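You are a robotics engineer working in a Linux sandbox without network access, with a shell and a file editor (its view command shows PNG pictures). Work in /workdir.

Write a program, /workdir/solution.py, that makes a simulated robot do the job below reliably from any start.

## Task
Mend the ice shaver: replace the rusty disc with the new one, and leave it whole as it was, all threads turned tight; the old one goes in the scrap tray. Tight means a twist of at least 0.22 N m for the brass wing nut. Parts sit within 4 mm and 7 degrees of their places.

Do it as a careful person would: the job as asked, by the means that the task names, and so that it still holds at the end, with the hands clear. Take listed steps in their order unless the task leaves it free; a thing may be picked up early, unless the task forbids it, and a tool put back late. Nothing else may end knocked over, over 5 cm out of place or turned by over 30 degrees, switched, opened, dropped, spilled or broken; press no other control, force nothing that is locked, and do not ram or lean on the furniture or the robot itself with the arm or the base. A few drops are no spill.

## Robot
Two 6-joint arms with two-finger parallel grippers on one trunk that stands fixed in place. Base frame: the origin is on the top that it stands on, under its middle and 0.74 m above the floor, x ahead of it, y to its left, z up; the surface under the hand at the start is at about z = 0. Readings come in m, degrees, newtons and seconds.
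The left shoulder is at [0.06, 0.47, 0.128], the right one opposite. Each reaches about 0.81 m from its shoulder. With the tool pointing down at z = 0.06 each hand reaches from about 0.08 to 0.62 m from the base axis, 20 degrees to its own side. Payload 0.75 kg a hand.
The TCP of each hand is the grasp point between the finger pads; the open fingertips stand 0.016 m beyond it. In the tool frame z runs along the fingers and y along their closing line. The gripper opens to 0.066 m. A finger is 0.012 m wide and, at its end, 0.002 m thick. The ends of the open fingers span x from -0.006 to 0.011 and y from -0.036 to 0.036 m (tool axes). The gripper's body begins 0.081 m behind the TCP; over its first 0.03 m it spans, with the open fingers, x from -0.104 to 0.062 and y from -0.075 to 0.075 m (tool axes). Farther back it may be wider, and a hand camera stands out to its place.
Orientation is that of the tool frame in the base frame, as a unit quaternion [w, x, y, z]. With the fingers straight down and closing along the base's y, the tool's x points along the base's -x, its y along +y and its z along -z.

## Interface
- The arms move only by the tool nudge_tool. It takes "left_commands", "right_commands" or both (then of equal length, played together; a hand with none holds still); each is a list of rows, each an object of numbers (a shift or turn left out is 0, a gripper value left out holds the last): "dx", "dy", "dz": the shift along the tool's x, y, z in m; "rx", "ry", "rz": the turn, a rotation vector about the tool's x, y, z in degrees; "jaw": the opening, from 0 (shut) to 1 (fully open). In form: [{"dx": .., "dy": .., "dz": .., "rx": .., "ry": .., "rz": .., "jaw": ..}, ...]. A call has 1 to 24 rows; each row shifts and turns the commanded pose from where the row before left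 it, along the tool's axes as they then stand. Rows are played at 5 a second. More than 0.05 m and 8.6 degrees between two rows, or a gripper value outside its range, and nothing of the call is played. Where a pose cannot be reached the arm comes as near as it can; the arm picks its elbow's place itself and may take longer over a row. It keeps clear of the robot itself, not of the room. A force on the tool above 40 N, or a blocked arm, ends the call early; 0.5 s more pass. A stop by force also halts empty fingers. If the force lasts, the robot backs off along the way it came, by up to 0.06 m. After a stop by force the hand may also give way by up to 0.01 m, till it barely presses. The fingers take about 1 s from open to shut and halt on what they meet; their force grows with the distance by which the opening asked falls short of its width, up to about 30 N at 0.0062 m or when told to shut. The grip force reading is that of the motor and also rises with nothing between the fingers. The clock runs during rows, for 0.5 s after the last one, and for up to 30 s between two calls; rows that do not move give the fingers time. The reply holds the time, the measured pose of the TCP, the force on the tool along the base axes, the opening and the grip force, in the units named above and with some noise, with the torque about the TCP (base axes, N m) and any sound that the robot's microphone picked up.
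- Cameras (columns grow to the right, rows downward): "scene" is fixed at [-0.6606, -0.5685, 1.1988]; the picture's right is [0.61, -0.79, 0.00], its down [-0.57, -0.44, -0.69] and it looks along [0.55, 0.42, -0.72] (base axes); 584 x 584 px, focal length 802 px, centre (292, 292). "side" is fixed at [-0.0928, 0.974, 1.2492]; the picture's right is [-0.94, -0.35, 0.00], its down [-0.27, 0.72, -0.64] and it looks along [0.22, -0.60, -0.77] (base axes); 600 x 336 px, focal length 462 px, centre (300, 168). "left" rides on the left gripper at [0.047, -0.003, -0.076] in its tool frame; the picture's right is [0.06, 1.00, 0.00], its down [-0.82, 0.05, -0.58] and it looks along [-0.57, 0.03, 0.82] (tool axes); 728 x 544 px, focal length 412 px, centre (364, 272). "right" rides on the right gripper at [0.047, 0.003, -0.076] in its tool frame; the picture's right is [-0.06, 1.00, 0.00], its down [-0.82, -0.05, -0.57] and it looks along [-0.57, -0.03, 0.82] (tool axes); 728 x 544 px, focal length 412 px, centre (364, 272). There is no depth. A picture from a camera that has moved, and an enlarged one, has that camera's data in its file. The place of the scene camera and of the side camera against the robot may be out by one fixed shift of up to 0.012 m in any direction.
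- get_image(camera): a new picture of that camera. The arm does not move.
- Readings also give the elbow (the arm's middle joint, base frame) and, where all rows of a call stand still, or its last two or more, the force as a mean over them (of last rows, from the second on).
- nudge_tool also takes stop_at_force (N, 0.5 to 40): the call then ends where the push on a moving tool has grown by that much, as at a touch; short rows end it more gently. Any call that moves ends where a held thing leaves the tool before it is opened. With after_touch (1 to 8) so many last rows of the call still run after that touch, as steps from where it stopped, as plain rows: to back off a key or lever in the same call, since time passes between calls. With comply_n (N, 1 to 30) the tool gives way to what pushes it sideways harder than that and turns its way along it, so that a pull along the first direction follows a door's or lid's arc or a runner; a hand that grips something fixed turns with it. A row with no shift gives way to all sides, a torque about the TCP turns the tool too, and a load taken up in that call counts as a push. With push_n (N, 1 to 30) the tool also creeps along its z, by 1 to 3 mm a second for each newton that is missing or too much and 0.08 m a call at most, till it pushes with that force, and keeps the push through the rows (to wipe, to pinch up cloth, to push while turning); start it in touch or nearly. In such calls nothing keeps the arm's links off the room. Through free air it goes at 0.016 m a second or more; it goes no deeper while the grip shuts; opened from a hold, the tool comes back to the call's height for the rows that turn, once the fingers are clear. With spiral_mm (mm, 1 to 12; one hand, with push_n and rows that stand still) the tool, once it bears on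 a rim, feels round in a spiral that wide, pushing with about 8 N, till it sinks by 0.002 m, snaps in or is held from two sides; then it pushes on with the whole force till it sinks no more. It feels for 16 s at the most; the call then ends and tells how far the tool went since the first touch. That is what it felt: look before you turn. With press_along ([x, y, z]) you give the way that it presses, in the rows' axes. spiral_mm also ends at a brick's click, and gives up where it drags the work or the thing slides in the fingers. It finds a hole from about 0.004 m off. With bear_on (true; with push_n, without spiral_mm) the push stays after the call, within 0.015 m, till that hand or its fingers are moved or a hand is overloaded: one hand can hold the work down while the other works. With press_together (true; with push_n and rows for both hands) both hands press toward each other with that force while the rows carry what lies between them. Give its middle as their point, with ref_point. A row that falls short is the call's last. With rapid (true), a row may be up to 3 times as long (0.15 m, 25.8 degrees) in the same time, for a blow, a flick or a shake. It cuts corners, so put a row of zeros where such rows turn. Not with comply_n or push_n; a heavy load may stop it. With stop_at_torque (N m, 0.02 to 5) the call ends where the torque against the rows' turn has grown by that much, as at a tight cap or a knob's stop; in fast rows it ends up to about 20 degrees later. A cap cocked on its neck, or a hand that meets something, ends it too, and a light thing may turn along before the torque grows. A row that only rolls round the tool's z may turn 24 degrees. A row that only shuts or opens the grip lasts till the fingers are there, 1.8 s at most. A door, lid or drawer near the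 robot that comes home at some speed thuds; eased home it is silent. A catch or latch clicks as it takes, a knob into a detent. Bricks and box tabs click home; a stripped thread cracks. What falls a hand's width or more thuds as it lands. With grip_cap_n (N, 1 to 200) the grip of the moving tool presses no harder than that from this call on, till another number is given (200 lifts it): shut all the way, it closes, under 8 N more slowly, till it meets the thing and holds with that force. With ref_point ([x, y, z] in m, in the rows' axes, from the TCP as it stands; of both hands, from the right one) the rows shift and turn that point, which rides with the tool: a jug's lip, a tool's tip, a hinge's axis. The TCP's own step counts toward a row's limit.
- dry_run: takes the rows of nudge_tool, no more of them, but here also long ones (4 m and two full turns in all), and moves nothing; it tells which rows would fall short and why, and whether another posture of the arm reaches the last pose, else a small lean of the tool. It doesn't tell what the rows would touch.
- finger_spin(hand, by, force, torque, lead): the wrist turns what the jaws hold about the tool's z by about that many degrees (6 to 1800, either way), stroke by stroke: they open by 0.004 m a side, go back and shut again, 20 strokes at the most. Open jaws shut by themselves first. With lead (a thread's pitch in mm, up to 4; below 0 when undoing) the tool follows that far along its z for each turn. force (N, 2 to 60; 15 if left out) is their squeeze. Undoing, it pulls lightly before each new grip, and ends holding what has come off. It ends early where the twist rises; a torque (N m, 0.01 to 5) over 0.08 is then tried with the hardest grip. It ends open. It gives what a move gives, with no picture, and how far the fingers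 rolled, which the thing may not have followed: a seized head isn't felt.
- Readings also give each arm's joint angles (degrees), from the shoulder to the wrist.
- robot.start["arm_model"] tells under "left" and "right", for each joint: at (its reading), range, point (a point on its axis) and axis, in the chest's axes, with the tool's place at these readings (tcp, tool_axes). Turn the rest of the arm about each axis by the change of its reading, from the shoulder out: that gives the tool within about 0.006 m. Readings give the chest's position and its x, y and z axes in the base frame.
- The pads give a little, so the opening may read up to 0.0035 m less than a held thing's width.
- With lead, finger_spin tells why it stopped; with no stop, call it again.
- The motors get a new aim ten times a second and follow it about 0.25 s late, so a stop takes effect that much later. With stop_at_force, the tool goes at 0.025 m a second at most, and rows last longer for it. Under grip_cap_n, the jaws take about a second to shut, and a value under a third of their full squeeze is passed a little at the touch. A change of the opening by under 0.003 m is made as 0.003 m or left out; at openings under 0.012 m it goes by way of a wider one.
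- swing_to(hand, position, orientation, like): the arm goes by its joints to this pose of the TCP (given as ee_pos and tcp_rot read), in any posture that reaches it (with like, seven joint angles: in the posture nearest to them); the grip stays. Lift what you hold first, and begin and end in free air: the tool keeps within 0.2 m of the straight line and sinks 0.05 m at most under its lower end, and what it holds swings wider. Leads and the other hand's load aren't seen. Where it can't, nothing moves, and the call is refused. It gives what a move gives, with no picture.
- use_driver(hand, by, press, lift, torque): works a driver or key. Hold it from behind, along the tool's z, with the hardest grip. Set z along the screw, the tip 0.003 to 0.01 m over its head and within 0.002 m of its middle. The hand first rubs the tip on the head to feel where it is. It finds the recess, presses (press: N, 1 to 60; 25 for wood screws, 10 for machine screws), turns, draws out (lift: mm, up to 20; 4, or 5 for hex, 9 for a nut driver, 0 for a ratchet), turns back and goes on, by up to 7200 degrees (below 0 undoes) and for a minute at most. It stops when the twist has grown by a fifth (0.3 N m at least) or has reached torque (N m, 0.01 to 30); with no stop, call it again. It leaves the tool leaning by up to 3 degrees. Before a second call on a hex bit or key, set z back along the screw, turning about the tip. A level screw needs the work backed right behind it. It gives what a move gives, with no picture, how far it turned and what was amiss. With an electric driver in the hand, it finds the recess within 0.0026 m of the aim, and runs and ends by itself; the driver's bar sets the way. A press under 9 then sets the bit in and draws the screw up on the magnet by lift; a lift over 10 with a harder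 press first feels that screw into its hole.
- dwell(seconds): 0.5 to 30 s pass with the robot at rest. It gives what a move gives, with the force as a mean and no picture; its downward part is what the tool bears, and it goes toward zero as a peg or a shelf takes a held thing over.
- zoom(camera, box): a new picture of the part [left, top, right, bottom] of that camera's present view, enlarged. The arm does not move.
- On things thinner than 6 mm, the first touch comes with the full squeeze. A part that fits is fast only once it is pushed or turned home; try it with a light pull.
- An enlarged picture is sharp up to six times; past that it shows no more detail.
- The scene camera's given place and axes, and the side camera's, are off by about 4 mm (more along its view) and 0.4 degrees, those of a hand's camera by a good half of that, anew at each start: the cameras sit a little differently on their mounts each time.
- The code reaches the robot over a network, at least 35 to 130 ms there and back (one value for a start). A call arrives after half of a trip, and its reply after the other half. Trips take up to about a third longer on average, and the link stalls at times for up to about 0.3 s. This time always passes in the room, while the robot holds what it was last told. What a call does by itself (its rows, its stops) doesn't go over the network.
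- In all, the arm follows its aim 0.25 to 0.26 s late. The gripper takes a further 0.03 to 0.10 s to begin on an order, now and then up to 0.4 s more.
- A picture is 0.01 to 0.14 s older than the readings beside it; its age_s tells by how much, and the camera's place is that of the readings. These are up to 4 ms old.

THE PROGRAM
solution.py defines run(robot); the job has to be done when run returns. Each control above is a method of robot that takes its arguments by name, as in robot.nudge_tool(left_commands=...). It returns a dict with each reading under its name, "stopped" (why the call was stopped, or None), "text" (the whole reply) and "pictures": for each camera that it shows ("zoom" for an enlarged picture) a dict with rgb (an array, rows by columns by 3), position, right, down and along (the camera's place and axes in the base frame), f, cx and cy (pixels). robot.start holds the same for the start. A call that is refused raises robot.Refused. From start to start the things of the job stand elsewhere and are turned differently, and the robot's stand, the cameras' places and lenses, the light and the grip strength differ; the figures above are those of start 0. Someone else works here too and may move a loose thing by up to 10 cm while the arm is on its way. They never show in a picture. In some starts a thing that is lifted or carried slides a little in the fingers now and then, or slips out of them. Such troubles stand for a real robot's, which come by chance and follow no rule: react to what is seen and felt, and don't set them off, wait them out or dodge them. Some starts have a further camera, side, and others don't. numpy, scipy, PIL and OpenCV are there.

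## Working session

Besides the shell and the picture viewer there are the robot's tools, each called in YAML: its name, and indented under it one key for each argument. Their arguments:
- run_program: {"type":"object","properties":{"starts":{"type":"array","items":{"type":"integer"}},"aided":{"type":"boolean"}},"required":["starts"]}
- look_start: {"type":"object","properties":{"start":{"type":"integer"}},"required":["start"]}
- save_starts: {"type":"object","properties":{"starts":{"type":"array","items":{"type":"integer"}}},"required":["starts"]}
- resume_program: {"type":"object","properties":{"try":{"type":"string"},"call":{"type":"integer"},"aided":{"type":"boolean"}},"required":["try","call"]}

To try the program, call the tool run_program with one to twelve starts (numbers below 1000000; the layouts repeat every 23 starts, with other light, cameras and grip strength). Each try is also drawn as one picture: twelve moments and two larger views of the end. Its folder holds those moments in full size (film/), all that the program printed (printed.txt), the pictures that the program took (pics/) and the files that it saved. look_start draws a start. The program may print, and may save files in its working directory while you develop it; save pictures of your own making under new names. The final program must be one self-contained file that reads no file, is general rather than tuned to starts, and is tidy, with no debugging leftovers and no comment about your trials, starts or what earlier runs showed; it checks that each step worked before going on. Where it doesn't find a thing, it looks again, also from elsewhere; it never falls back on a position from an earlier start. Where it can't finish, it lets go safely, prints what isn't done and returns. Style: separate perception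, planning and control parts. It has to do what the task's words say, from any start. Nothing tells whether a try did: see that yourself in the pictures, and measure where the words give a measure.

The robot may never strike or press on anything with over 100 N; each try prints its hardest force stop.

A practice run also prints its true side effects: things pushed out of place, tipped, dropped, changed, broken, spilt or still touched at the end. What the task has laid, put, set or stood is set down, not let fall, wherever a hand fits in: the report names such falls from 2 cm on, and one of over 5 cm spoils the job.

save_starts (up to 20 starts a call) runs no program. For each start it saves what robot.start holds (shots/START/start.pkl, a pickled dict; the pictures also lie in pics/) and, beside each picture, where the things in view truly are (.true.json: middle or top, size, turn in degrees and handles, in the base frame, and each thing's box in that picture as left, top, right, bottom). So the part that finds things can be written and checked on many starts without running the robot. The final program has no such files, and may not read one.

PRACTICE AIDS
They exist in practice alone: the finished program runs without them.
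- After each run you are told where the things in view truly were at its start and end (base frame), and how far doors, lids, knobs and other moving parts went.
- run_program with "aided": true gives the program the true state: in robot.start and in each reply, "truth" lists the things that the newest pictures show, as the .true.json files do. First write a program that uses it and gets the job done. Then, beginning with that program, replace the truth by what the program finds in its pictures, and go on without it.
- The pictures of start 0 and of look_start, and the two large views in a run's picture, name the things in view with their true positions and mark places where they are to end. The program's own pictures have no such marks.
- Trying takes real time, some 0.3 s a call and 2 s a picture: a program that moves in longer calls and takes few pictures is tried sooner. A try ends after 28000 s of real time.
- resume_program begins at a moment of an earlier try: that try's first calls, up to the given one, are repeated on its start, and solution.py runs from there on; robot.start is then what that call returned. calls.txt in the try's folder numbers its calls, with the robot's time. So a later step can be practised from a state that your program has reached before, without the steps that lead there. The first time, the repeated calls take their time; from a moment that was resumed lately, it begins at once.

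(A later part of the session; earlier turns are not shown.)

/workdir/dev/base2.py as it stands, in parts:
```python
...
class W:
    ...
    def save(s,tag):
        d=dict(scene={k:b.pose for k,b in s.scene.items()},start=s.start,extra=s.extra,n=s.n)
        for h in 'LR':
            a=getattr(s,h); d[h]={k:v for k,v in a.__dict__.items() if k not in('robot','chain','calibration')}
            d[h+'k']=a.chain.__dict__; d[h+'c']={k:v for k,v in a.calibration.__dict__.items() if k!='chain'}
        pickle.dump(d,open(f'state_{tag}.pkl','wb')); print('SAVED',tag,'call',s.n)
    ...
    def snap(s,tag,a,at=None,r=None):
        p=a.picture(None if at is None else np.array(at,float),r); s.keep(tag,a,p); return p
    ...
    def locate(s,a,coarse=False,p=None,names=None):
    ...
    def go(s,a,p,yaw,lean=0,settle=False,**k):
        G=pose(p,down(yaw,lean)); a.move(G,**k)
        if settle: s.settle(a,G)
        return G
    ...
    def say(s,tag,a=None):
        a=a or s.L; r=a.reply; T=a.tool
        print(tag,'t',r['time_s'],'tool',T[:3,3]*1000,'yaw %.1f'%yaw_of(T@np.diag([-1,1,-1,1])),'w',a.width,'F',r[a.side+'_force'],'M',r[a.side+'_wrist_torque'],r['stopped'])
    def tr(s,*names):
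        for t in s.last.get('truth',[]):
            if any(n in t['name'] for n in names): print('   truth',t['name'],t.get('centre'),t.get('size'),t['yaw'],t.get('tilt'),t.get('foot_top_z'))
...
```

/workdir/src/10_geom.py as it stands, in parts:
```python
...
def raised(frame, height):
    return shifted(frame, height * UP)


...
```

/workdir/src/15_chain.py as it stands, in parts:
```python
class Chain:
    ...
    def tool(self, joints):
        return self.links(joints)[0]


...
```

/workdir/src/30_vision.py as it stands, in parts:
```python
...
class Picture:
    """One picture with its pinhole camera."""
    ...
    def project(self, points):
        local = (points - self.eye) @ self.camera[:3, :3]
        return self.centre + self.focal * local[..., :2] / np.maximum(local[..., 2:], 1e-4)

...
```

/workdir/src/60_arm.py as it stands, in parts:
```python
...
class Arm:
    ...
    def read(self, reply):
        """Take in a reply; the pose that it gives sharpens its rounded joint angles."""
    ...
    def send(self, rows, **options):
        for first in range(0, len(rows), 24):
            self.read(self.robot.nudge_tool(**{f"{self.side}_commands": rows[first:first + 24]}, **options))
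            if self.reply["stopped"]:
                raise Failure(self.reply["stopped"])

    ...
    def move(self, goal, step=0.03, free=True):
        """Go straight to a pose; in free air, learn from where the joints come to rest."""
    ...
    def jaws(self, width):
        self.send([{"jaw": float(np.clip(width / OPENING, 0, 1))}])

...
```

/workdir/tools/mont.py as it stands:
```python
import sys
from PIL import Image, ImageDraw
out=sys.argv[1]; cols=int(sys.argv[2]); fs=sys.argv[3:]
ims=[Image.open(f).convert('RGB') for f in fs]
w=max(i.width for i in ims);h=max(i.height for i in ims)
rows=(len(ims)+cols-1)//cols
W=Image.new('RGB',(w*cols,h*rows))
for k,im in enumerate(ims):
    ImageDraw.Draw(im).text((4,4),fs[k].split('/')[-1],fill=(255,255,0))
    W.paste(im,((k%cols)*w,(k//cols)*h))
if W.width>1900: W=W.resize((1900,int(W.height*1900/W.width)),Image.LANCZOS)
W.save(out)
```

run_program:
  starts: [3]
  aided: true

```text
start 3: the program ran to its end; ended at 82 s after 77 calls; force stops 0; side effects: none; picture: runs/010_start3/film.png
truly, at the start (base frame, m): new disc middle [0.18, 0.316, 0.009], turned -58.0 degrees; ice drum middle [0.13, 0.1, 0.112], turned -90.0 degrees; press spindle middle [0.13, 0.1, 0.146], turned -90.0 degrees; cross bar middle [0.13, 0.1, 0.163], turned -90.0 degrees; hand wheel middle [0.13, 0.099, 0.206], turned -90.0 degrees; brass wing nut middle [0.13, 0.178, 0.174], turned -90.0 degrees; brass wing nut middle [0.13, 0.022, 0.173], turned -90.0 degrees; rusty disc middle [0.13, 0.1, 0.091], turned -90.0 degrees; shave tray top [0.21, -0.27, 0.004], turned -90.0 degrees; shaver leaflet middle [0.496, 0.329, 0.133], turned -82.0 degrees; scrap tray middle [0.21, -0.27, 0.011], turned -90.0 degrees
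truly, at the end (base frame, m): new disc middle [0.18, 0.316, 0.009], turned -58.0 degrees; ice drum middle [0.13, 0.1, 0.112], turned -90.0 degrees; press spindle middle [0.13, 0.1, 0.146], turned -90.0 degrees; cross bar middle [0.13, 0.1, 0.163], turned -90.0 degrees; hand wheel middle [0.297, 0.093, 0.021], turned -90.0 degrees; brass wing nut middle [0.13, 0.178, 0.174], turned -90.0 degrees; brass wing nut middle [0.13, 0.022, 0.173], turned -90.0 degrees; rusty disc middle [0.13, 0.1, 0.091], turned -90.0 degrees; shave tray top [0.21, -0.27, 0.004], turned -90.0 degrees; scrap tray middle [0.21, -0.27, 0.011], turned -90.0 degrees; shaver leaflet middle [0.496, 0.329, 0.133], turned -82.0 degrees
25  0.32] [ 0.52  0.72  0.29  0.10  0.10  0.12]
locate left 0.84 542 [ 0.84 -0.32 -0.57 -0.09  0.03 -0.23] [ 0.42  0.51  0.49  0.09  0.09  0.10]
[ 1.79  0.48  0.33 -4.84 -0.05 -0.37  0.00 -0.36 -0.24 -0.00 -0.05 -0.00] [-127.43 -100.91    0.22] [-0.01  0.14 -0.03  0.10  0.01  0.04]
mount right Support(share=np.float64(0.9638037460476525), count=np.float64(219.34054101416672)) [ 46.53   3.56 -75.36] [ 0.12  0.20  0.19  0.10  0.11  0.08]
mount right Support(share=np.float64(0.9825447856011618), count=np.float64(229.15788437487424)) [ 46.47   3.56 -75.32] [ 0.10  0.15  0.15  0.08  0.09  0.07]
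locate right 0.84 580 [ 1.14  4.71 -0.26 -2.77 -3.21  0.02] [ 0.82  0.68  0.49  0.12  0.12  0.13]
locate right 0.87 595 [-0.78 -3.06 -2.73  0.15 -0.09 -0.06] [ 0.56  0.71  0.59  0.16  0.08  0.12]
locate right 0.84 782 [ 0.39 -0.33  1.53 -0.16 -0.58 -0.31] [ 0.70  0.55  0.62  0.08  0.14  0.14]
locate right 0.84 683 [ 0.36  1.01 -0.04  0.01  0.02  0.19] [ 0.88  0.62  0.52  0.10  0.13  0.14]
[ 1.32  0.20  0.67 -4.01 -0.65  0.85  0.00 -0.05  0.34  0.00  1.06  0.00] [-126.56 -100.53    1.20] [ 0.01 -0.10 -0.11 -0.07  0.09 -0.03]
SAVED cal call 40
locate left 0.97 189 [ 1.16  0.09  0.22 -0.05  0.14 -0.07] [ 0.49  0.64  0.52  0.16  0.12  0.14]
settle [-0.86  1.82  0.42 -0.00 -0.01 -0.14] -> [-0.22 -0.48  0.71  0.02 -0.03 -0.12] 1 True
settle [ 0.65  0.75 -0.56  0.33 -0.02  0.03] -> [ 0.24 -0.27  0.13  0.20 -0.06  0.12] 1 True
shut t 59.8 tool [ -0.03   3.69 211.46] yaw -90.2 w 0.0264 F [1.3, -10.2, 2.4] M [-0.05, 0.05, 0.02] None
lift t 62.8 tool [ -0.27   4.28 238.69] yaw -89.7 w 0.0264 F [-2.0, 10.3, -7.2] M [-0.27, -0.03, 0.02] None
   truth press spindle [0.13, 0.1, 0.146] [0.089, 0.089, 0.109] -90.0 0 [0.092, 0.201]
   truth hand wheel [0.13, 0.1, 0.233] [0.1, 0.1, 0.042] -90.0 2 [0.21, 0.256]
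settle [-1.41  0.81 -1.23  0.59  0.24 -0.11] -> [ 0.21 -0.19  0.72 -0.36 -0.20 -0.10] 6 True
put t 74.6 tool [171.51  -2.93  32.17] yaw -89.9 w 0.0264 F [0.5, -2.0, 3.6] M [0.13, 0.19, 0.02] None
put t 75.4 tool [171.53  -2.74  28.39] yaw -89.9 w 0.0264 F [1.0, -2.5, 4.5] M [0.2, 0.2, 0.05] None
put t 76.1 tool [171.14  -2.30  27.18] yaw -89.9 w 0.0264 F [-1.2, 2.7, 6.1] M [-0.15, -0.02, -0.02] None
put t 76.9 tool [171.13  -2.40  27.18] yaw -89.9 w 0.0264 F [-2.5, 4.9, 8.6] M [-0.06, 0.1, -0.05] None
   truth hand wheel [0.297, 0.093, 0.021] [0.1, 0.1, 0.042] -90.0 1 [-0.001, 0.043]
   truth hand wheel [0.297, 0.093, 0.021] [0.1, 0.1, 0.042] -90.0 0 [0.0, 0.042]
SAVED wheel call 77
```

```bash
cd /workdir/runs/010_start3 && head -14 printed.txt; python3 ../../tools/mont.py /tmp/a.png 3 v*.png
```

```text
mount left Support(share=np.float64(0.9861563037577059), count=np.float64(216.7051306567431)) [ 48.87  -0.08 -78.00] [ 0.13  0.21  0.19  0.10  0.11  0.08]
mount left Support(share=np.float64(0.9315983442045047), count=np.float64(217.44943495713636)) [ 48.83  -0.11 -78.00] [ 0.11  0.17  0.16  0.08  0.09  0.07]
locate left 0.85 431 [ 0.78  0.47  1.10  2.64 -4.16 -1.26] [ 0.55  0.71  0.57  0.12  0.10  0.13]
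locate left 0.88 553 [-0.58 -0.20 -0.91 -0.06 -0.01  0.06] [ 0.62  0.61  0.37  0.10  0.10  0.11]
locate left 0.87 503 [ 0.12 -0.11 -1.17 -0.25 -0.06 -0.07] [ 0.54  0.51  0.47  0.09  0.10  0.11]
locate left 0.88 396 [-0.60 -0.45  0.09  0.15  0.09  0.14] [ 0.38  0.46  0.46  0.11  0.10  0.10]
locate left 0.86 674 [-0.11  1.04  0.81 -0.04 -0.14 -0.06] [ 0.40  0.44  0.31  0.09  0.07  0.10]
locate left 0.86 720 [-0.44  0.77  1.81 -0.15 -0.25  0.32] [ 0.52  0.72  0.29  0.10  0.10  0.12]
locate left 0.84 542 [ 0.84 -0.32 -0.57 -0.09  0.03 -0.23] [ 0.42  0.51  0.49  0.09  0.09  0.10]
[ 1.79  0.48  0.33 -4.84 -0.05 -0.37  0.00 -0.36 -0.24 -0.00 -0.05 -0.00] [-127.43 -100.91    0.22] [-0.01  0.14 -0.03  0.10  0.01  0.04]
mount right Support(share=np.float64(0.9638037460476525), count=np.float64(219.34054101416672)) [ 46.53   3.56 -75.36] [ 0.12  0.20  0.19  0.10  0.11  0.08]
mount right Support(share=np.float64(0.9825447856011618), count=np.float64(229.15788437487424)) [ 46.47   3.56 -75.32] [ 0.10  0.15  0.15  0.08  0.09  0.07]
locate right 0.84 580 [ 1.14  4.71 -0.26 -2.77 -3.21  0.02] [ 0.82  0.68  0.49  0.12  0.12  0.13]
locate right 0.87 595 [-0.78 -3.06 -2.73  0.15 -0.09 -0.06] [ 0.56  0.71  0.59  0.16  0.08  0.12]
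```

View /tmp/a.png

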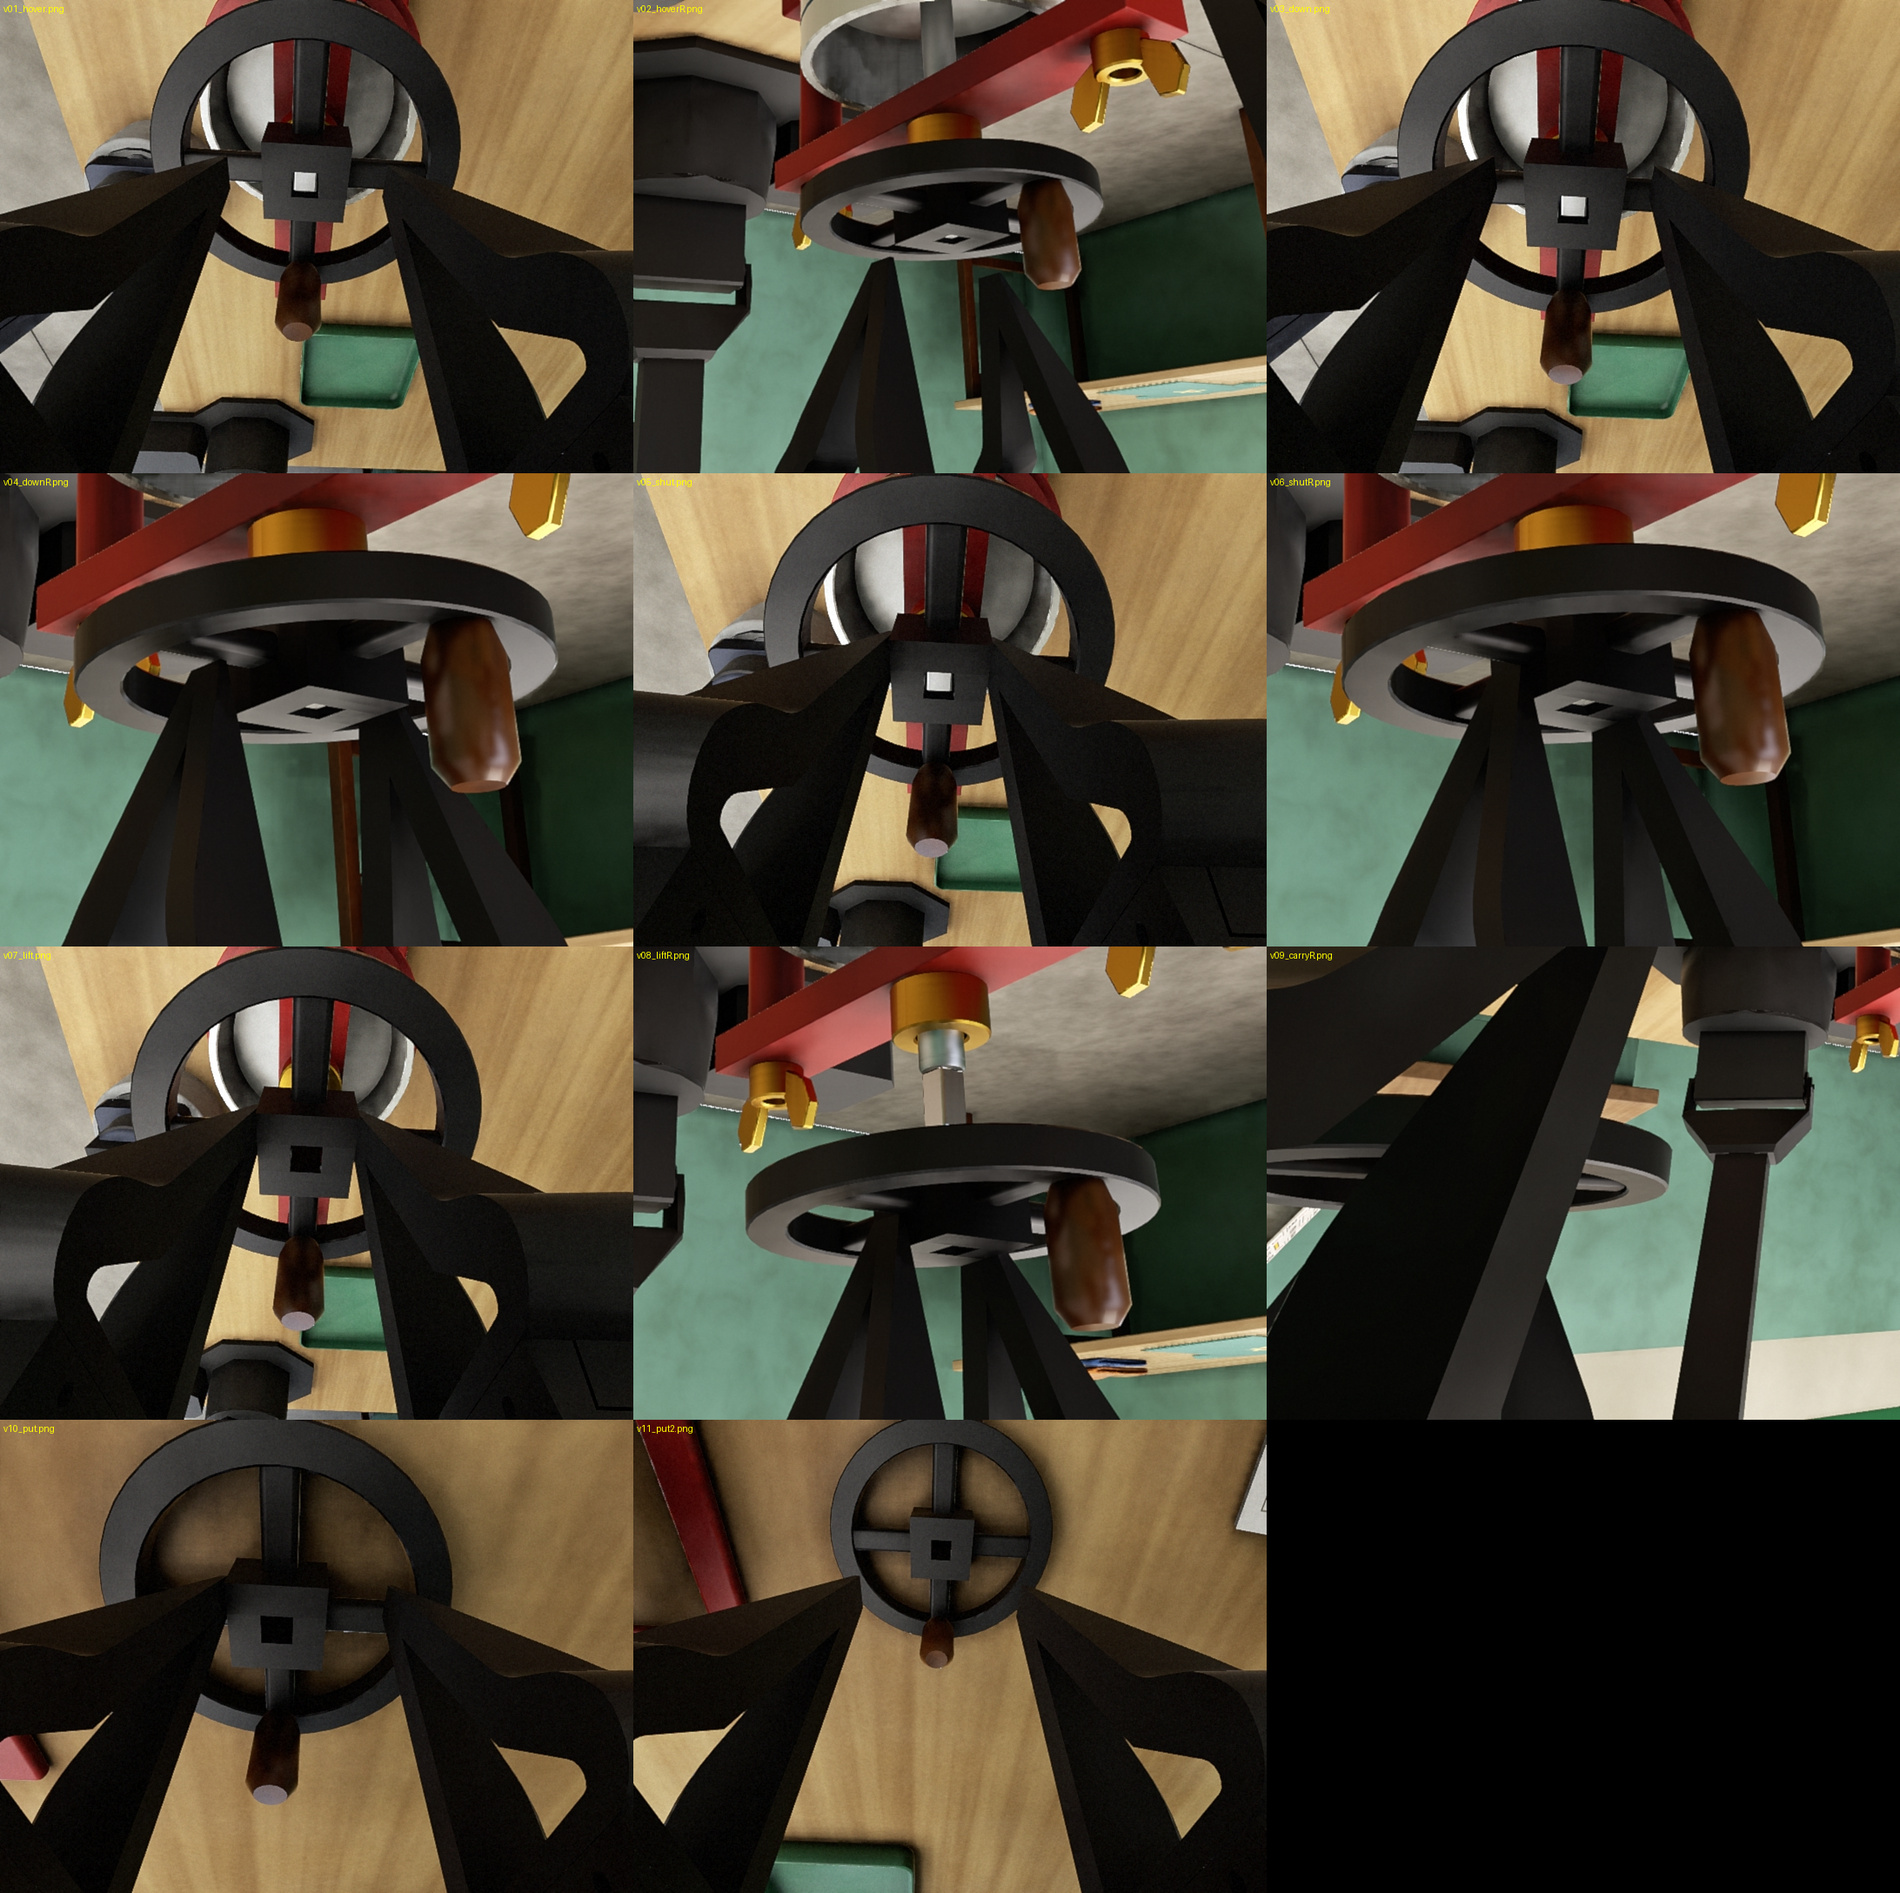

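```bash
cd /workdir && cat > solution.py <<'E'
exec(open('/workdir/dev/base2.py').read())
def run(robot):
    w=W(robot,'/workdir/runs/010_start3/state_wheel.pkl')
    L,R=w.L,w.R
    w.go(L,(0,0.078,0.26),-90); L.jaws(0.045); w.locate(L)
    w.snap('side',R); 
    for cam in('scene','side'):
        p=Picture(w.get_image(camera=cam)['pictures'][cam]); c=p.project(np.array([.13,.178,.33])); Image.fromarray(w.zoom(camera=cam,box=[float(v) for v in np.r_[c-75,c+75].clip(0,330 if cam=='side' else 580)])['pictures']['zoom']['rgb']).save(f'v00_{cam}.png') if cam=='scene' else 0
    w.go(L,(0,0.078,0.205),-90,settle=True,step=0.01)
    w.go(L,(0,0.078,0.1815),-90,settle=True,step=0.005)
    w.snap('down',L); w.snap('downR',R,(0,.078,0.175),0.03)
    L.jaws(0); L.send([{}]); w.say('shut')
    w.snap('shut',L); w.snap('shutR',R,(0,.078,0.175),0.03); w.tr('nut')
    w.save('nutgrip')
    for i in range(9):
        L.aim=L.aim+[0,0,0,0,0,10]; L.send([{'rz':-10},{},{}]); w.say('turn')
    w.snap('t90',L); w.tr('nut')
    for k in range(6):
        L.jaws(0.055); w.snap(f'open{k}',R,(0,.078,0.175),0.03); w.tr('nut')
        w.go(L,(0,0.078,0.1815+0.0005*k),-180,settle=True)
        L.jaws(0)
        for i in range(3):
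            L.aim=L.aim+[0,0,0,0,0,60]; L.send([{'rz':-20}]*3); w.say('turn')
    w.snap('end',L); w.snap('endR',R,(0,.078,0.175),0.03); w.tr('nut')
    w.save('nut6')
E
```

```text
(no output)
```

resume_program:
  try: "010_start3"
  call: 77
  aided: true

```text
start 3: the program ran to its end; ended at 200 s after 95 calls; force stops 0; side effects: shave nut0 is still touched; picture: runs/011_start3/film.png
truly, at the start (base frame, m): new disc middle [0.18, 0.316, 0.009], turned -58.0 degrees; ice drum middle [0.13, 0.1, 0.112], turned -90.0 degrees; press spindle middle [0.13, 0.1, 0.146], turned -90.0 degrees; cross bar middle [0.13, 0.1, 0.163], turned -90.0 degrees; hand wheel middle [0.13, 0.099, 0.206], turned -90.0 degrees; brass wing nut middle [0.13, 0.178, 0.174], turned -90.0 degrees; brass wing nut middle [0.13, 0.022, 0.173], turned -90.0 degrees; rusty disc middle [0.13, 0.1, 0.091], turned -90.0 degrees; shave tray top [0.21, -0.27, 0.004], turned -90.0 degrees; shaver leaflet middle [0.496, 0.329, 0.133], turned -82.0 degrees; scrap tray middle [0.21, -0.27, 0.011], turned -90.0 degrees
truly, at the end (base frame, m): new disc middle [0.18, 0.316, 0.009], turned -58.0 degrees; ice drum middle [0.13, 0.1, 0.112], turned -90.0 degrees; press spindle middle [0.13, 0.1, 0.146], turned -90.0 degrees; cross bar middle [0.13, 0.1, 0.163], turned -90.0 degrees; hand wheel middle [0.297, 0.093, 0.021], turned -90.0 degrees; brass wing nut middle [0.13, 0.178, 0.177], turned -25.0 degrees; brass wing nut middle [0.13, 0.022, 0.173], turned -90.0 degrees; rusty disc middle [0.13, 0.1, 0.091], turned -90.0 degrees; shave tray top [0.21, -0.27, 0.004], turned -90.0 degrees; scrap tray middle [0.21, -0.27, 0.011], turned -90.0 degrees; shaver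 leaflet middle [0.496, 0.329, 0.133], turned -82.0 degrees
24.0 0 [0.163, 0.186]
   truth brass wing nut [0.13, 0.022, 0.173] [0.04, 0.017, 0.023] -90.0 0 [0.162, 0.185]
settle [ 0.16  0.10  0.89 -0.27  0.10 -0.03] -> [ 0.16  0.10  0.89 -0.27  0.10 -0.03] 0 True
turn t 149.3 tool [ -0.14  78.71 181.01] yaw -120.5 w 0.0147 F [0.0, 2.3, 0.5] M [-0.31, 0.05, 0.0] None
turn t 150.4 tool [ -0.25  78.69 181.21] yaw -61.0 w 0.0147 F [-0.2, 1.4, 2.8] M [-0.15, -0.19, -0.09] None
turn t 151.6 tool [ -0.35  78.61 181.40] yaw -0.7 w 0.0147 F [0.3, 1.1, 3.6] M [0.14, 0.1, -0.05] None
   truth brass wing nut [0.13, 0.178, 0.176] [0.04, 0.017, 0.023] 156.0 0 [0.164, 0.187]
   truth brass wing nut [0.13, 0.022, 0.173] [0.04, 0.017, 0.023] -90.0 0 [0.162, 0.185]
settle [ 0.65 -0.05 -3.90  0.26 -0.13 -0.12] -> [-0.21 -0.50  0.33 -0.21 -0.42 -0.07] 2 True
turn t 164.2 tool [   0.43   79.08  182.80] yaw -120.3 w 0.0147 F [-0.5, 3.8, 2.9] M [-0.25, -0.08, -0.04] None
turn t 165.4 tool [ -0.35  79.10 182.86] yaw -60.3 w 0.0147 F [0.4, 1.0, 0.8] M [-0.07, 0.13, -0.04] None
turn t 166.5 tool [ -0.67  78.68 182.95] yaw -0.2 w 0.0147 F [1.0, -1.2, 2.2] M [0.15, 0.03, 0.01] None
   truth brass wing nut [0.13, 0.178, 0.176] [0.04, 0.017, 0.023] -25.0 0 [0.165, 0.188]
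   truth brass wing nut [0.13, 0.022, 0.173] [0.04, 0.017, 0.023] -90.0 0 [0.162, 0.185]
settle [ 0.99 -0.02  0.57  0.10 -0.09  0.13] -> [ 0.18 -0.25 -0.58 -0.11 -0.34  0.11] 3 True
turn t 179.9 tool [ -0.15  78.49 184.04] yaw -120.3 w 0.0147 F [2.2, -0.6, 8.4] M [0.18, 0.09, -0.08] None
turn t 181.0 tool [ -0.05  78.57 184.25] yaw -60.5 w 0.0147 F [-1.2, 6.2, 1.7] M [-0.24, -0.15, -0.04] None
turn t 182.2 tool [ -0.04  78.59 184.45] yaw -0.5 w 0.0147 F [-2.3, 4.5, 4.8] M [-0.04, -0.15, -0.01] None
   truth brass wing nut [0.13, 0.178, 0.177] [0.04, 0.017, 0.023] 156.0 0 [0.165, 0.188]
   truth brass wing nut [0.13, 0.022, 0.173] [0.04, 0.017, 0.023] -90.0 0 [0.162, 0.185]
settle [ 0.93 -0.76  0.59 -0.13  0.14 -0.04] -> [ 0.45 -0.10 -0.22 -0.27 -0.21 -0.06] 5 True
turn t 197.1 tool [   0.06   78.53  184.80] yaw -120.4 w 0.0147 F [-0.4, 1.9, 0.5] M [-0.28, 0.02, 0.01] None
turn t 198.6 tool [ -0.14  78.50 184.92] yaw -60.6 w 0.0147 F [-2.4, 4.8, -0.1] M [-0.19, -0.03, -0.05] None
turn t 199.8 tool [ -0.14  78.40 185.12] yaw -0.6 w 0.0147 F [-1.5, 7.2, 0.4] M [-0.09, 0.01, -0.05] None
   truth brass wing nut [0.13, 0.178, 0.177] [0.04, 0.017, 0.023] -25.0 0 [0.166, 0.189]
   truth brass wing nut [0.13, 0.022, 0.173] [0.04, 0.017, 0.023] -90.0 0 [0.162, 0.185]
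SAVED nut6 call 172
```

```bash
cd /workdir/runs/011_start3 && head -42 printed.txt | cut -c1-170; python3 ../../tools/mont.py /tmp/a.png 4 v*.png
```

```text
locate left 0.82 756 [ 0.13  0.14 -0.16 -0.06  0.03 -0.02] [ 0.27  0.32  0.26  0.07  0.07  0.07]
settle [ 0.24 -0.75 -0.03  0.02 -0.02 -0.13] -> [-0.53 -0.23 -0.15 -0.18 -0.01 -0.17] 3 True
settle [-0.79  1.61 -1.55 -0.29 -0.05 -0.06] -> [-0.42 -0.11 -0.49 -0.13 -0.00 -0.05] 1 True
shut t 95.1 tool [ -0.12  77.79 182.05] yaw -90.1 w 0.0158 F [2.9, -10.3, 4.7] M [0.29, 0.17, -0.05] None
   truth brass wing nut [0.13, 0.178, 0.174] [0.04, 0.017, 0.023] -90.0 0 [0.162, 0.185]
   truth brass wing nut [0.13, 0.022, 0.173] [0.04, 0.017, 0.023] -90.0 0 [0.162, 0.185]
SAVED nutgrip call 96
turn t 97.0 tool [ -0.01  77.96 182.00] yaw -80.5 w 0.0156 F [2.9, -7.1, 1.2] M [0.2, -0.05, -0.12] None
turn t 98.1 tool [   0.10   78.06  181.91] yaw -70.1 w 0.015 F [2.0, -6.9, 2.7] M [0.21, 0.01, -0.06] None
turn t 99.3 tool [ -0.18  78.36 182.00] yaw -60.8 w 0.0147 F [2.8, -8.7, 3.4] M [0.32, 0.11, -0.17] None
turn t 100.4 tool [ -0.18  78.47 182.00] yaw -50.2 w 0.0147 F [2.0, -8.6, 4.2] M [0.33, -0.03, -0.12] None
turn t 101.6 tool [ -0.19  78.46 182.00] yaw -40.4 w 0.0147 F [2.2, -4.3, 0.1] M [0.16, -0.03, -0.04] None
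turn t 102.7 tool [ -0.08  78.55 182.12] yaw -30.1 w 0.0147 F [3.2, -6.1, 2.7] M [0.34, 0.02, -0.05] None
turn t 103.9 tool [ -0.08  78.55 182.14] yaw -20.2 w 0.0147 F [3.2, -10.1, 4.6] M [0.33, 0.06, -0.13] None
turn t 105.0 tool [ -0.08  78.65 182.11] yaw -10.4 w 0.0147 F [3.1, -6.6, 1.3] M [0.32, 0.07, -0.13] None
turn t 106.2 tool [ -0.07  78.74 182.22] yaw -0.1 w 0.0147 F [2.1, -4.6, 0.5] M [0.19, 0.06, -0.08] None
   truth brass wing nut [0.13, 0.178, 0.174] [0.04, 0.017, 0.023] -23.0 0 [0.162, 0.185]
   truth brass wing nut [0.13, 0.022, 0.173] [0.04, 0.017, 0.023] -90.0 0 [0.162, 0.185]
   truth brass wing nut [0.13, 0.178, 0.174] [0.04, 0.017, 0.023] -23.0 0 [0.162, 0.185]
   truth brass wing nut [0.13, 0.022, 0.173] [0.04, 0.017, 0.023] -90.0 0 [0.162, 0.185]
settle [ 0.37 -1.46  0.57  0.16 -0.11 -0.12] -> [ 0.20 -0.37  0.46  0.11 -0.13 -0.12] 2 True
turn t 119.2 tool [ -0.24  78.72 181.00] yaw -120.6 w 0.0147 F [-1.5, 8.5, -0.4] M [-0.17, -0.02, -0.03] None
turn t 120.3 tool [ -0.64  78.74 181.07] yaw -60.6 w 0.0147 F [-2.4, 6.0, -0.2] M [-0.17, -0.02, -0.06] None
turn t 121.5 tool [ -0.74  78.71 181.18] yaw -0.7 w 0.0147 F [-1.0, 3.2, 1.0] M [0.32, 0.06, -0.07] None
   truth brass wing nut [0.13, 0.178, 0.174] [0.04, 0.017, 0.023] 156.0 0 [0.163, 0.186]
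   truth brass wing nut [0.13, 0.022, 0.173] [0.04, 0.017, 0.023] -90.0 0 [0.162, 0.185]
settle [ 1.29  0.67 -1.37  0.41  0.16  0.37] -> [ 0.38  0.22 -0.26  0.07  0.04  0.09] 4 True
turn t 135.7 tool [ -0.35  78.61 182.55] yaw -120.7 w 0.0147 F [-2.1, 2.9, -0.5] M [-0.12, -0.04, 0.0] None
turn t 136.9 tool [ -0.45  78.60 182.77] yaw -60.8 w 0.0147 F [-2.6, 5.6, -0.8] M [-0.31, -0.01, -0.03] None
turn t 138.0 tool [ -0.24  78.69 182.98] yaw -0.4 w 0.0147 F [-1.9, 5.2, 0.0] M [0.0, 0.04, -0.01] None
   truth brass wing nut [0.13, 0.178, 0.175] [0.04, 0.017, 0.023] -24.0 0 [0.163, 0.186]
   truth brass wing nut [0.13, 0.022, 0.173] [0.04, 0.017, 0.023] -90.0 0 [0.162, 0.185]
settle [ 0.16  0.10  0.89 -0.27  0.10 -0.03] -> [ 0.16  0.10  0.89 -0.27  0.10 -0.03] 0 True
turn t 149.3 tool [ -0.14  78.71 181.01] yaw -120.5 w 0.0147 F [0.0, 2.3, 0.5] M [-0.31, 0.05, 0.0] None
turn t 150.4 tool [ -0.25  78.69 181.21] yaw -61.0 w 0.0147 F [-0.2, 1.4, 2.8] M [-0.15, -0.19, -0.09] None
turn t 151.6 tool [ -0.35  78.61 181.40] yaw -0.7 w 0.0147 F [0.3, 1.1, 3.6] M [0.14, 0.1, -0.05] None
   truth brass wing nut [0.13, 0.178, 0.176] [0.04, 0.017, 0.023] 156.0 0 [0.164, 0.187]
   truth brass wing nut [0.13, 0.022, 0.173] [0.04, 0.017, 0.023] -90.0 0 [0.162, 0.185]
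settle [ 0.65 -0.05 -3.90  0.26 -0.13 -0.12] -> [-0.21 -0.50  0.33 -0.21 -0.42 -0.07] 2 True
turn t 164.2 tool [   0.43   79.08  182.80] yaw -120.3 w 0.0147 F [-0.5, 3.8, 2.9] M [-0.25, -0.08, -0.04] None
turn t 165.4 tool [ -0.35  79.10 182.86] yaw -60.3 w 0.0147 F [0.4, 1.0, 0.8] M [-0.07, 0.13, -0.04] None
turn t 166.5 tool [ -0.67  78.68 182.95] yaw -0.2 w 0.0147 F [1.0, -1.2, 2.2] M [0.15, 0.03, 0.01] None
```

View /tmp/a.png

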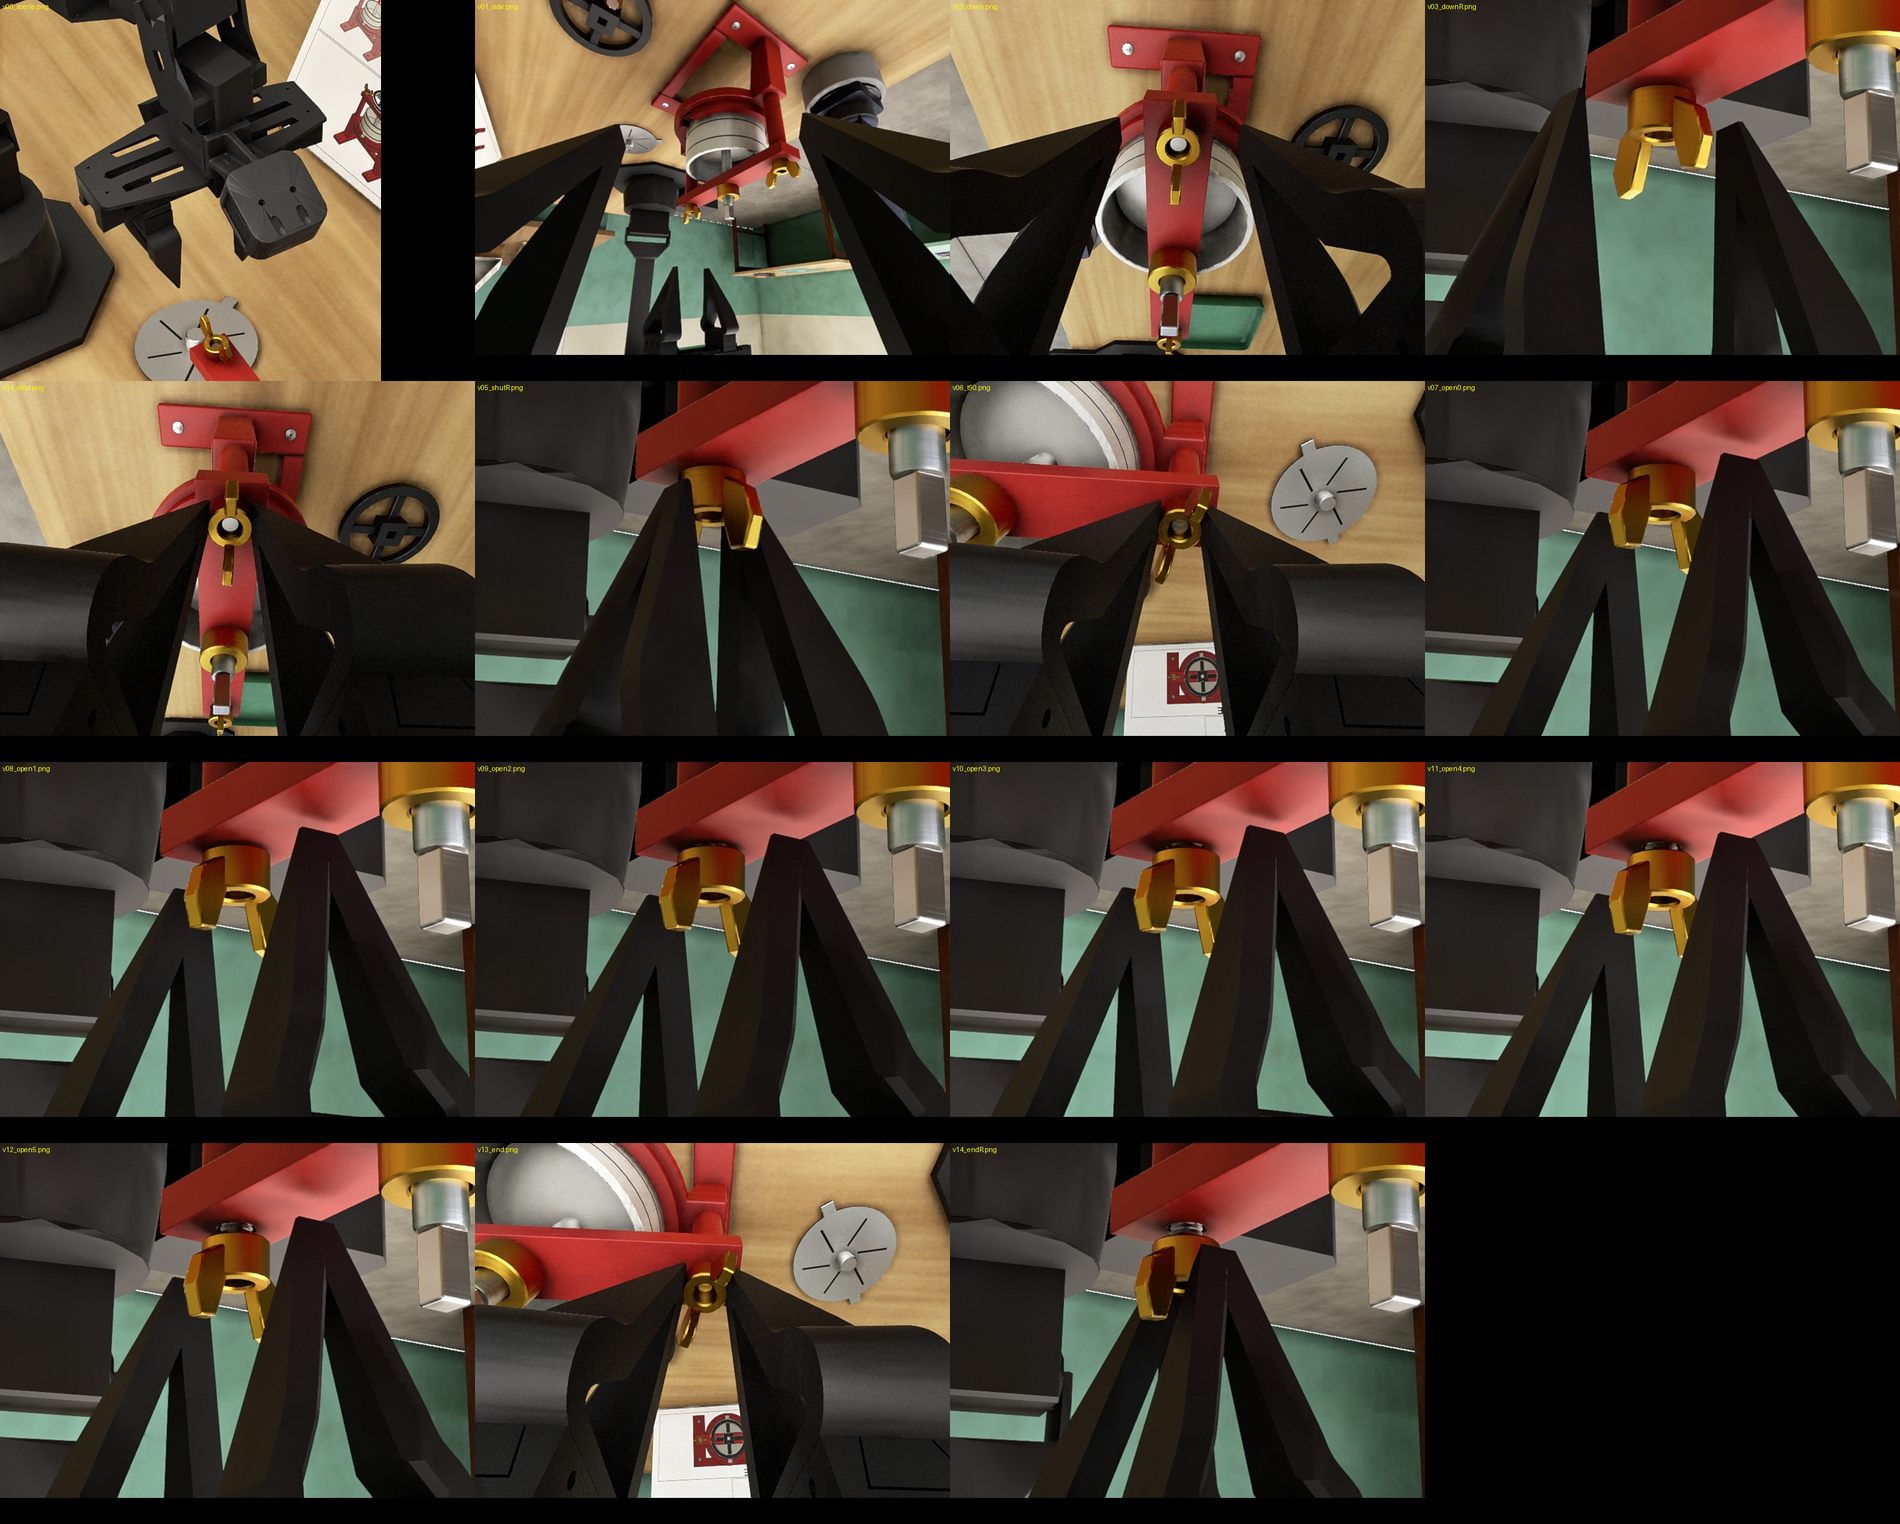

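```bash
cd /workdir && cat > solution.py <<'E'
exec(open('/workdir/dev/base2.py').read())
def run(robot):
    w=W(robot,'/workdir/runs/011_start3/state_nut6.pkl')
    L,R=w.L,w.R
    z=0.185
    for k in range(8):
        T=L.tool
        L.move(raised(T,0.004),free=False); w.say('pull'); rise=L.tool[2,3]-T[2,3]; print('rise',rise*1000); w.tr('nut')
        w.snap(f'pull{k}',R,(0,.078,0.175),0.02)
        if rise>0.0025: break
        L.move(T,free=False)
        L.jaws(0.055); z+=0.0006
        w.go(L,(0,0.078,z),-180,settle=True)
        L.jaws(0)
        for i in range(3):
            L.aim=L.aim+[0,0,0,0,0,60]; L.send([{'rz':-20}]*3); w.say('turn')
    w.go(L,(0,0.078,0.205),0,step=0.004,free=False); w.say('up'); w.tr('nut')
    w.snap('up',L); w.snap('upR',R,(0,.078,0.18),0.03);w.snap('upRz',R,(0,.078,0.17),0.015)
    w.save('nutoff')
E
```

```text
(no output)
```

resume_program:
  try: "011_start3"
  call: 172
  aided: true

```text
start 3: the program ran to its end; ended at 293 s after 75 calls; force stops 0; side effects: shave nut0 is still touched; picture: runs/012_start3/film.png
truly, at the start (base frame, m): new disc middle [0.18, 0.316, 0.009], turned -58.0 degrees; ice drum middle [0.13, 0.1, 0.112], turned -90.0 degrees; press spindle middle [0.13, 0.1, 0.146], turned -90.0 degrees; cross bar middle [0.13, 0.1, 0.163], turned -90.0 degrees; hand wheel middle [0.13, 0.099, 0.206], turned -90.0 degrees; brass wing nut middle [0.13, 0.178, 0.174], turned -90.0 degrees; brass wing nut middle [0.13, 0.022, 0.173], turned -90.0 degrees; rusty disc middle [0.13, 0.1, 0.091], turned -90.0 degrees; shave tray top [0.21, -0.27, 0.004], turned -90.0 degrees; shaver leaflet middle [0.496, 0.329, 0.133], turned -82.0 degrees; scrap tray middle [0.21, -0.27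, 0.011], turned -90.0 degrees
truly, at the end (base frame, m): new disc middle [0.18, 0.316, 0.009], turned -58.0 degrees; ice drum middle [0.13, 0.1, 0.112], turned -90.0 degrees; press spindle middle [0.13, 0.1, 0.146], turned -90.0 degrees; cross bar middle [0.13, 0.1, 0.163], turned -90.0 degrees; hand wheel middle [0.297, 0.093, 0.021], turned -90.0 degrees; brass wing nut middle [0.13, 0.177, 0.198], turned 156.0 degrees; brass wing nut middle [0.13, 0.022, 0.173], turned -90.0 degrees; rusty disc middle [0.13, 0.1, 0.091], turned -90.0 degrees; shave tray top [0.21, -0.27, 0.004], turned -90.0 degrees; scrap tray middle [0.21, -0.27, 0.011], turned -90.0 degrees; shaver leaflet middle [0.496, 0.329, 0.133], turned -82.0 degrees
0 0 [0.162, 0.185]
settle [ 1.59 -0.86  1.24 -0.27 -0.11 -0.09] -> [ 0.13 -0.13 -0.64 -0.23 -0.14 -0.25] 3 True
turn t 253.3 tool [ -0.67  77.57 187.75] yaw -120.3 w 0.015 F [-1.2, 8.0, -0.5] M [0.05, 0.17, -0.03] None
turn t 254.4 tool [   0.27   77.52  187.94] yaw -60.1 w 0.015 F [-1.3, 9.7, 0.7] M [-0.32, 0.07, -0.01] None
turn t 255.6 tool [   0.90   78.53  188.18] yaw -0.4 w 0.015 F [-1.8, 9.4, 0.9] M [-0.27, -0.15, -0.05] None
pull t 256.3 tool [   0.99   78.65  188.34] yaw -0.3 w 0.015 F [-0.7, 0.6, -17.6] M [-0.39, -0.07, 0.02] None
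rise 0.16254474710125644
   truth brass wing nut [0.13, 0.178, 0.179] [0.04, 0.017, 0.023] 156.0 0 [0.168, 0.191]
   truth brass wing nut [0.13, 0.022, 0.173] [0.04, 0.017, 0.023] -90.0 0 [0.162, 0.185]
settle [-0.61 -2.20 -0.53 -0.21 -0.23  0.06] -> [-0.15  0.34  0.28 -0.08 -0.13  0.21] 4 True
turn t 271.4 tool [ -0.13  78.87 187.29] yaw -121.0 w 0.0147 F [2.0, -9.1, 2.4] M [0.18, -0.11, -0.06] None
turn t 272.5 tool [ -0.11  78.95 187.41] yaw -60.6 w 0.0147 F [1.8, -4.2, -0.6] M [-0.08, -0.09, -0.02] None
turn t 273.7 tool [ -0.21  78.95 187.80] yaw -1.1 w 0.0147 F [2.0, -8.2, 0.9] M [0.22, -0.11, -0.06] None
pull t 274.4 tool [ -0.21  78.99 188.16] yaw -0.9 w 0.015 F [-0.6, 1.1, -21.9] M [-0.35, 0.01, 0.04] None
rise 0.3540306006412919
   truth brass wing nut [0.13, 0.178, 0.18] [0.04, 0.017, 0.023] -25.0 0 [0.168, 0.192]
   truth brass wing nut [0.13, 0.022, 0.173] [0.04, 0.017, 0.023] -90.0 0 [0.162, 0.185]
settle [ 1.02 -0.12 -0.11  0.01 -0.16  0.29] -> [-0.18 -0.05 -0.02  0.01 -0.15  0.23] 1 True
turn t 287.2 tool [   0.16   78.38  187.99] yaw -120.5 w 0.0147 F [-0.8, 4.1, 4.4] M [-0.24, -0.08, 0.03] None
turn t 288.5 tool [ -0.12  78.49 188.07] yaw -60.8 w 0.0147 F [-1.5, 2.3, 3.5] M [0.02, -0.04, -0.09] None
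turn t 289.7 tool [ -0.34  78.18 188.06] yaw -0.7 w 0.0147 F [-1.1, 2.3, 3.1] M [0.23, 0.02, -0.06] None
pull t 290.4 tool [ -0.39  78.71 191.67] yaw -0.2 w 0.0147 F [0.4, -1.1, -6.5] M [-0.24, -0.14, 0.07] None
rise 3.6101985593138544
   truth brass wing nut [0.13, 0.178, 0.184] [0.04, 0.017, 0.023] 155.0 0 [0.172, 0.195]
   truth brass wing nut [0.13, 0.022, 0.173] [0.04, 0.017, 0.023] -90.0 0 [0.162, 0.185]
up t 292.3 tool [ -0.48  77.71 205.71] yaw 0.4 w 0.0147 F [0.7, -1.2, -7.8] M [-0.26, 0.0, 0.02] None
   truth brass wing nut [0.13, 0.177, 0.198] [0.04, 0.017, 0.023] 156.0 0 [0.186, 0.209]
   truth brass wing nut [0.13, 0.022, 0.173] [0.04, 0.017, 0.023] -90.0 0 [0.162, 0.185]
SAVED nutoff call 247
```

```bash
cd /workdir/runs/012_start3 && grep -c rise printed.txt; grep -A1 rise printed.txt | cut -c1-150; python3 ../../tools/mont.py /tmp/a.png 3 $(ls v*.png | tail -6)
```

```text
6
rise 0.391222010257819
   truth brass wing nut [0.13, 0.178, 0.178] [0.04, 0.017, 0.023] -25.0 0 [0.166, 0.189]
--
rise 0.17675688216420293
   truth brass wing nut [0.13, 0.178, 0.178] [0.04, 0.017, 0.023] 155.0 0 [0.167, 0.19]
--
rise 0.3864877886411988
   truth brass wing nut [0.13, 0.178, 0.179] [0.04, 0.017, 0.023] -24.0 0 [0.167, 0.19]
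--
rise 0.16254474710125644
   truth brass wing nut [0.13, 0.178, 0.179] [0.04, 0.017, 0.023] 156.0 0 [0.168, 0.191]
--
rise 0.3540306006412919
   truth brass wing nut [0.13, 0.178, 0.18] [0.04, 0.017, 0.023] -25.0 0 [0.168, 0.192]
--
rise 3.6101985593138544
   truth brass wing nut [0.13, 0.178, 0.184] [0.04, 0.017, 0.023] 155.0 0 [0.172, 0.195]
```

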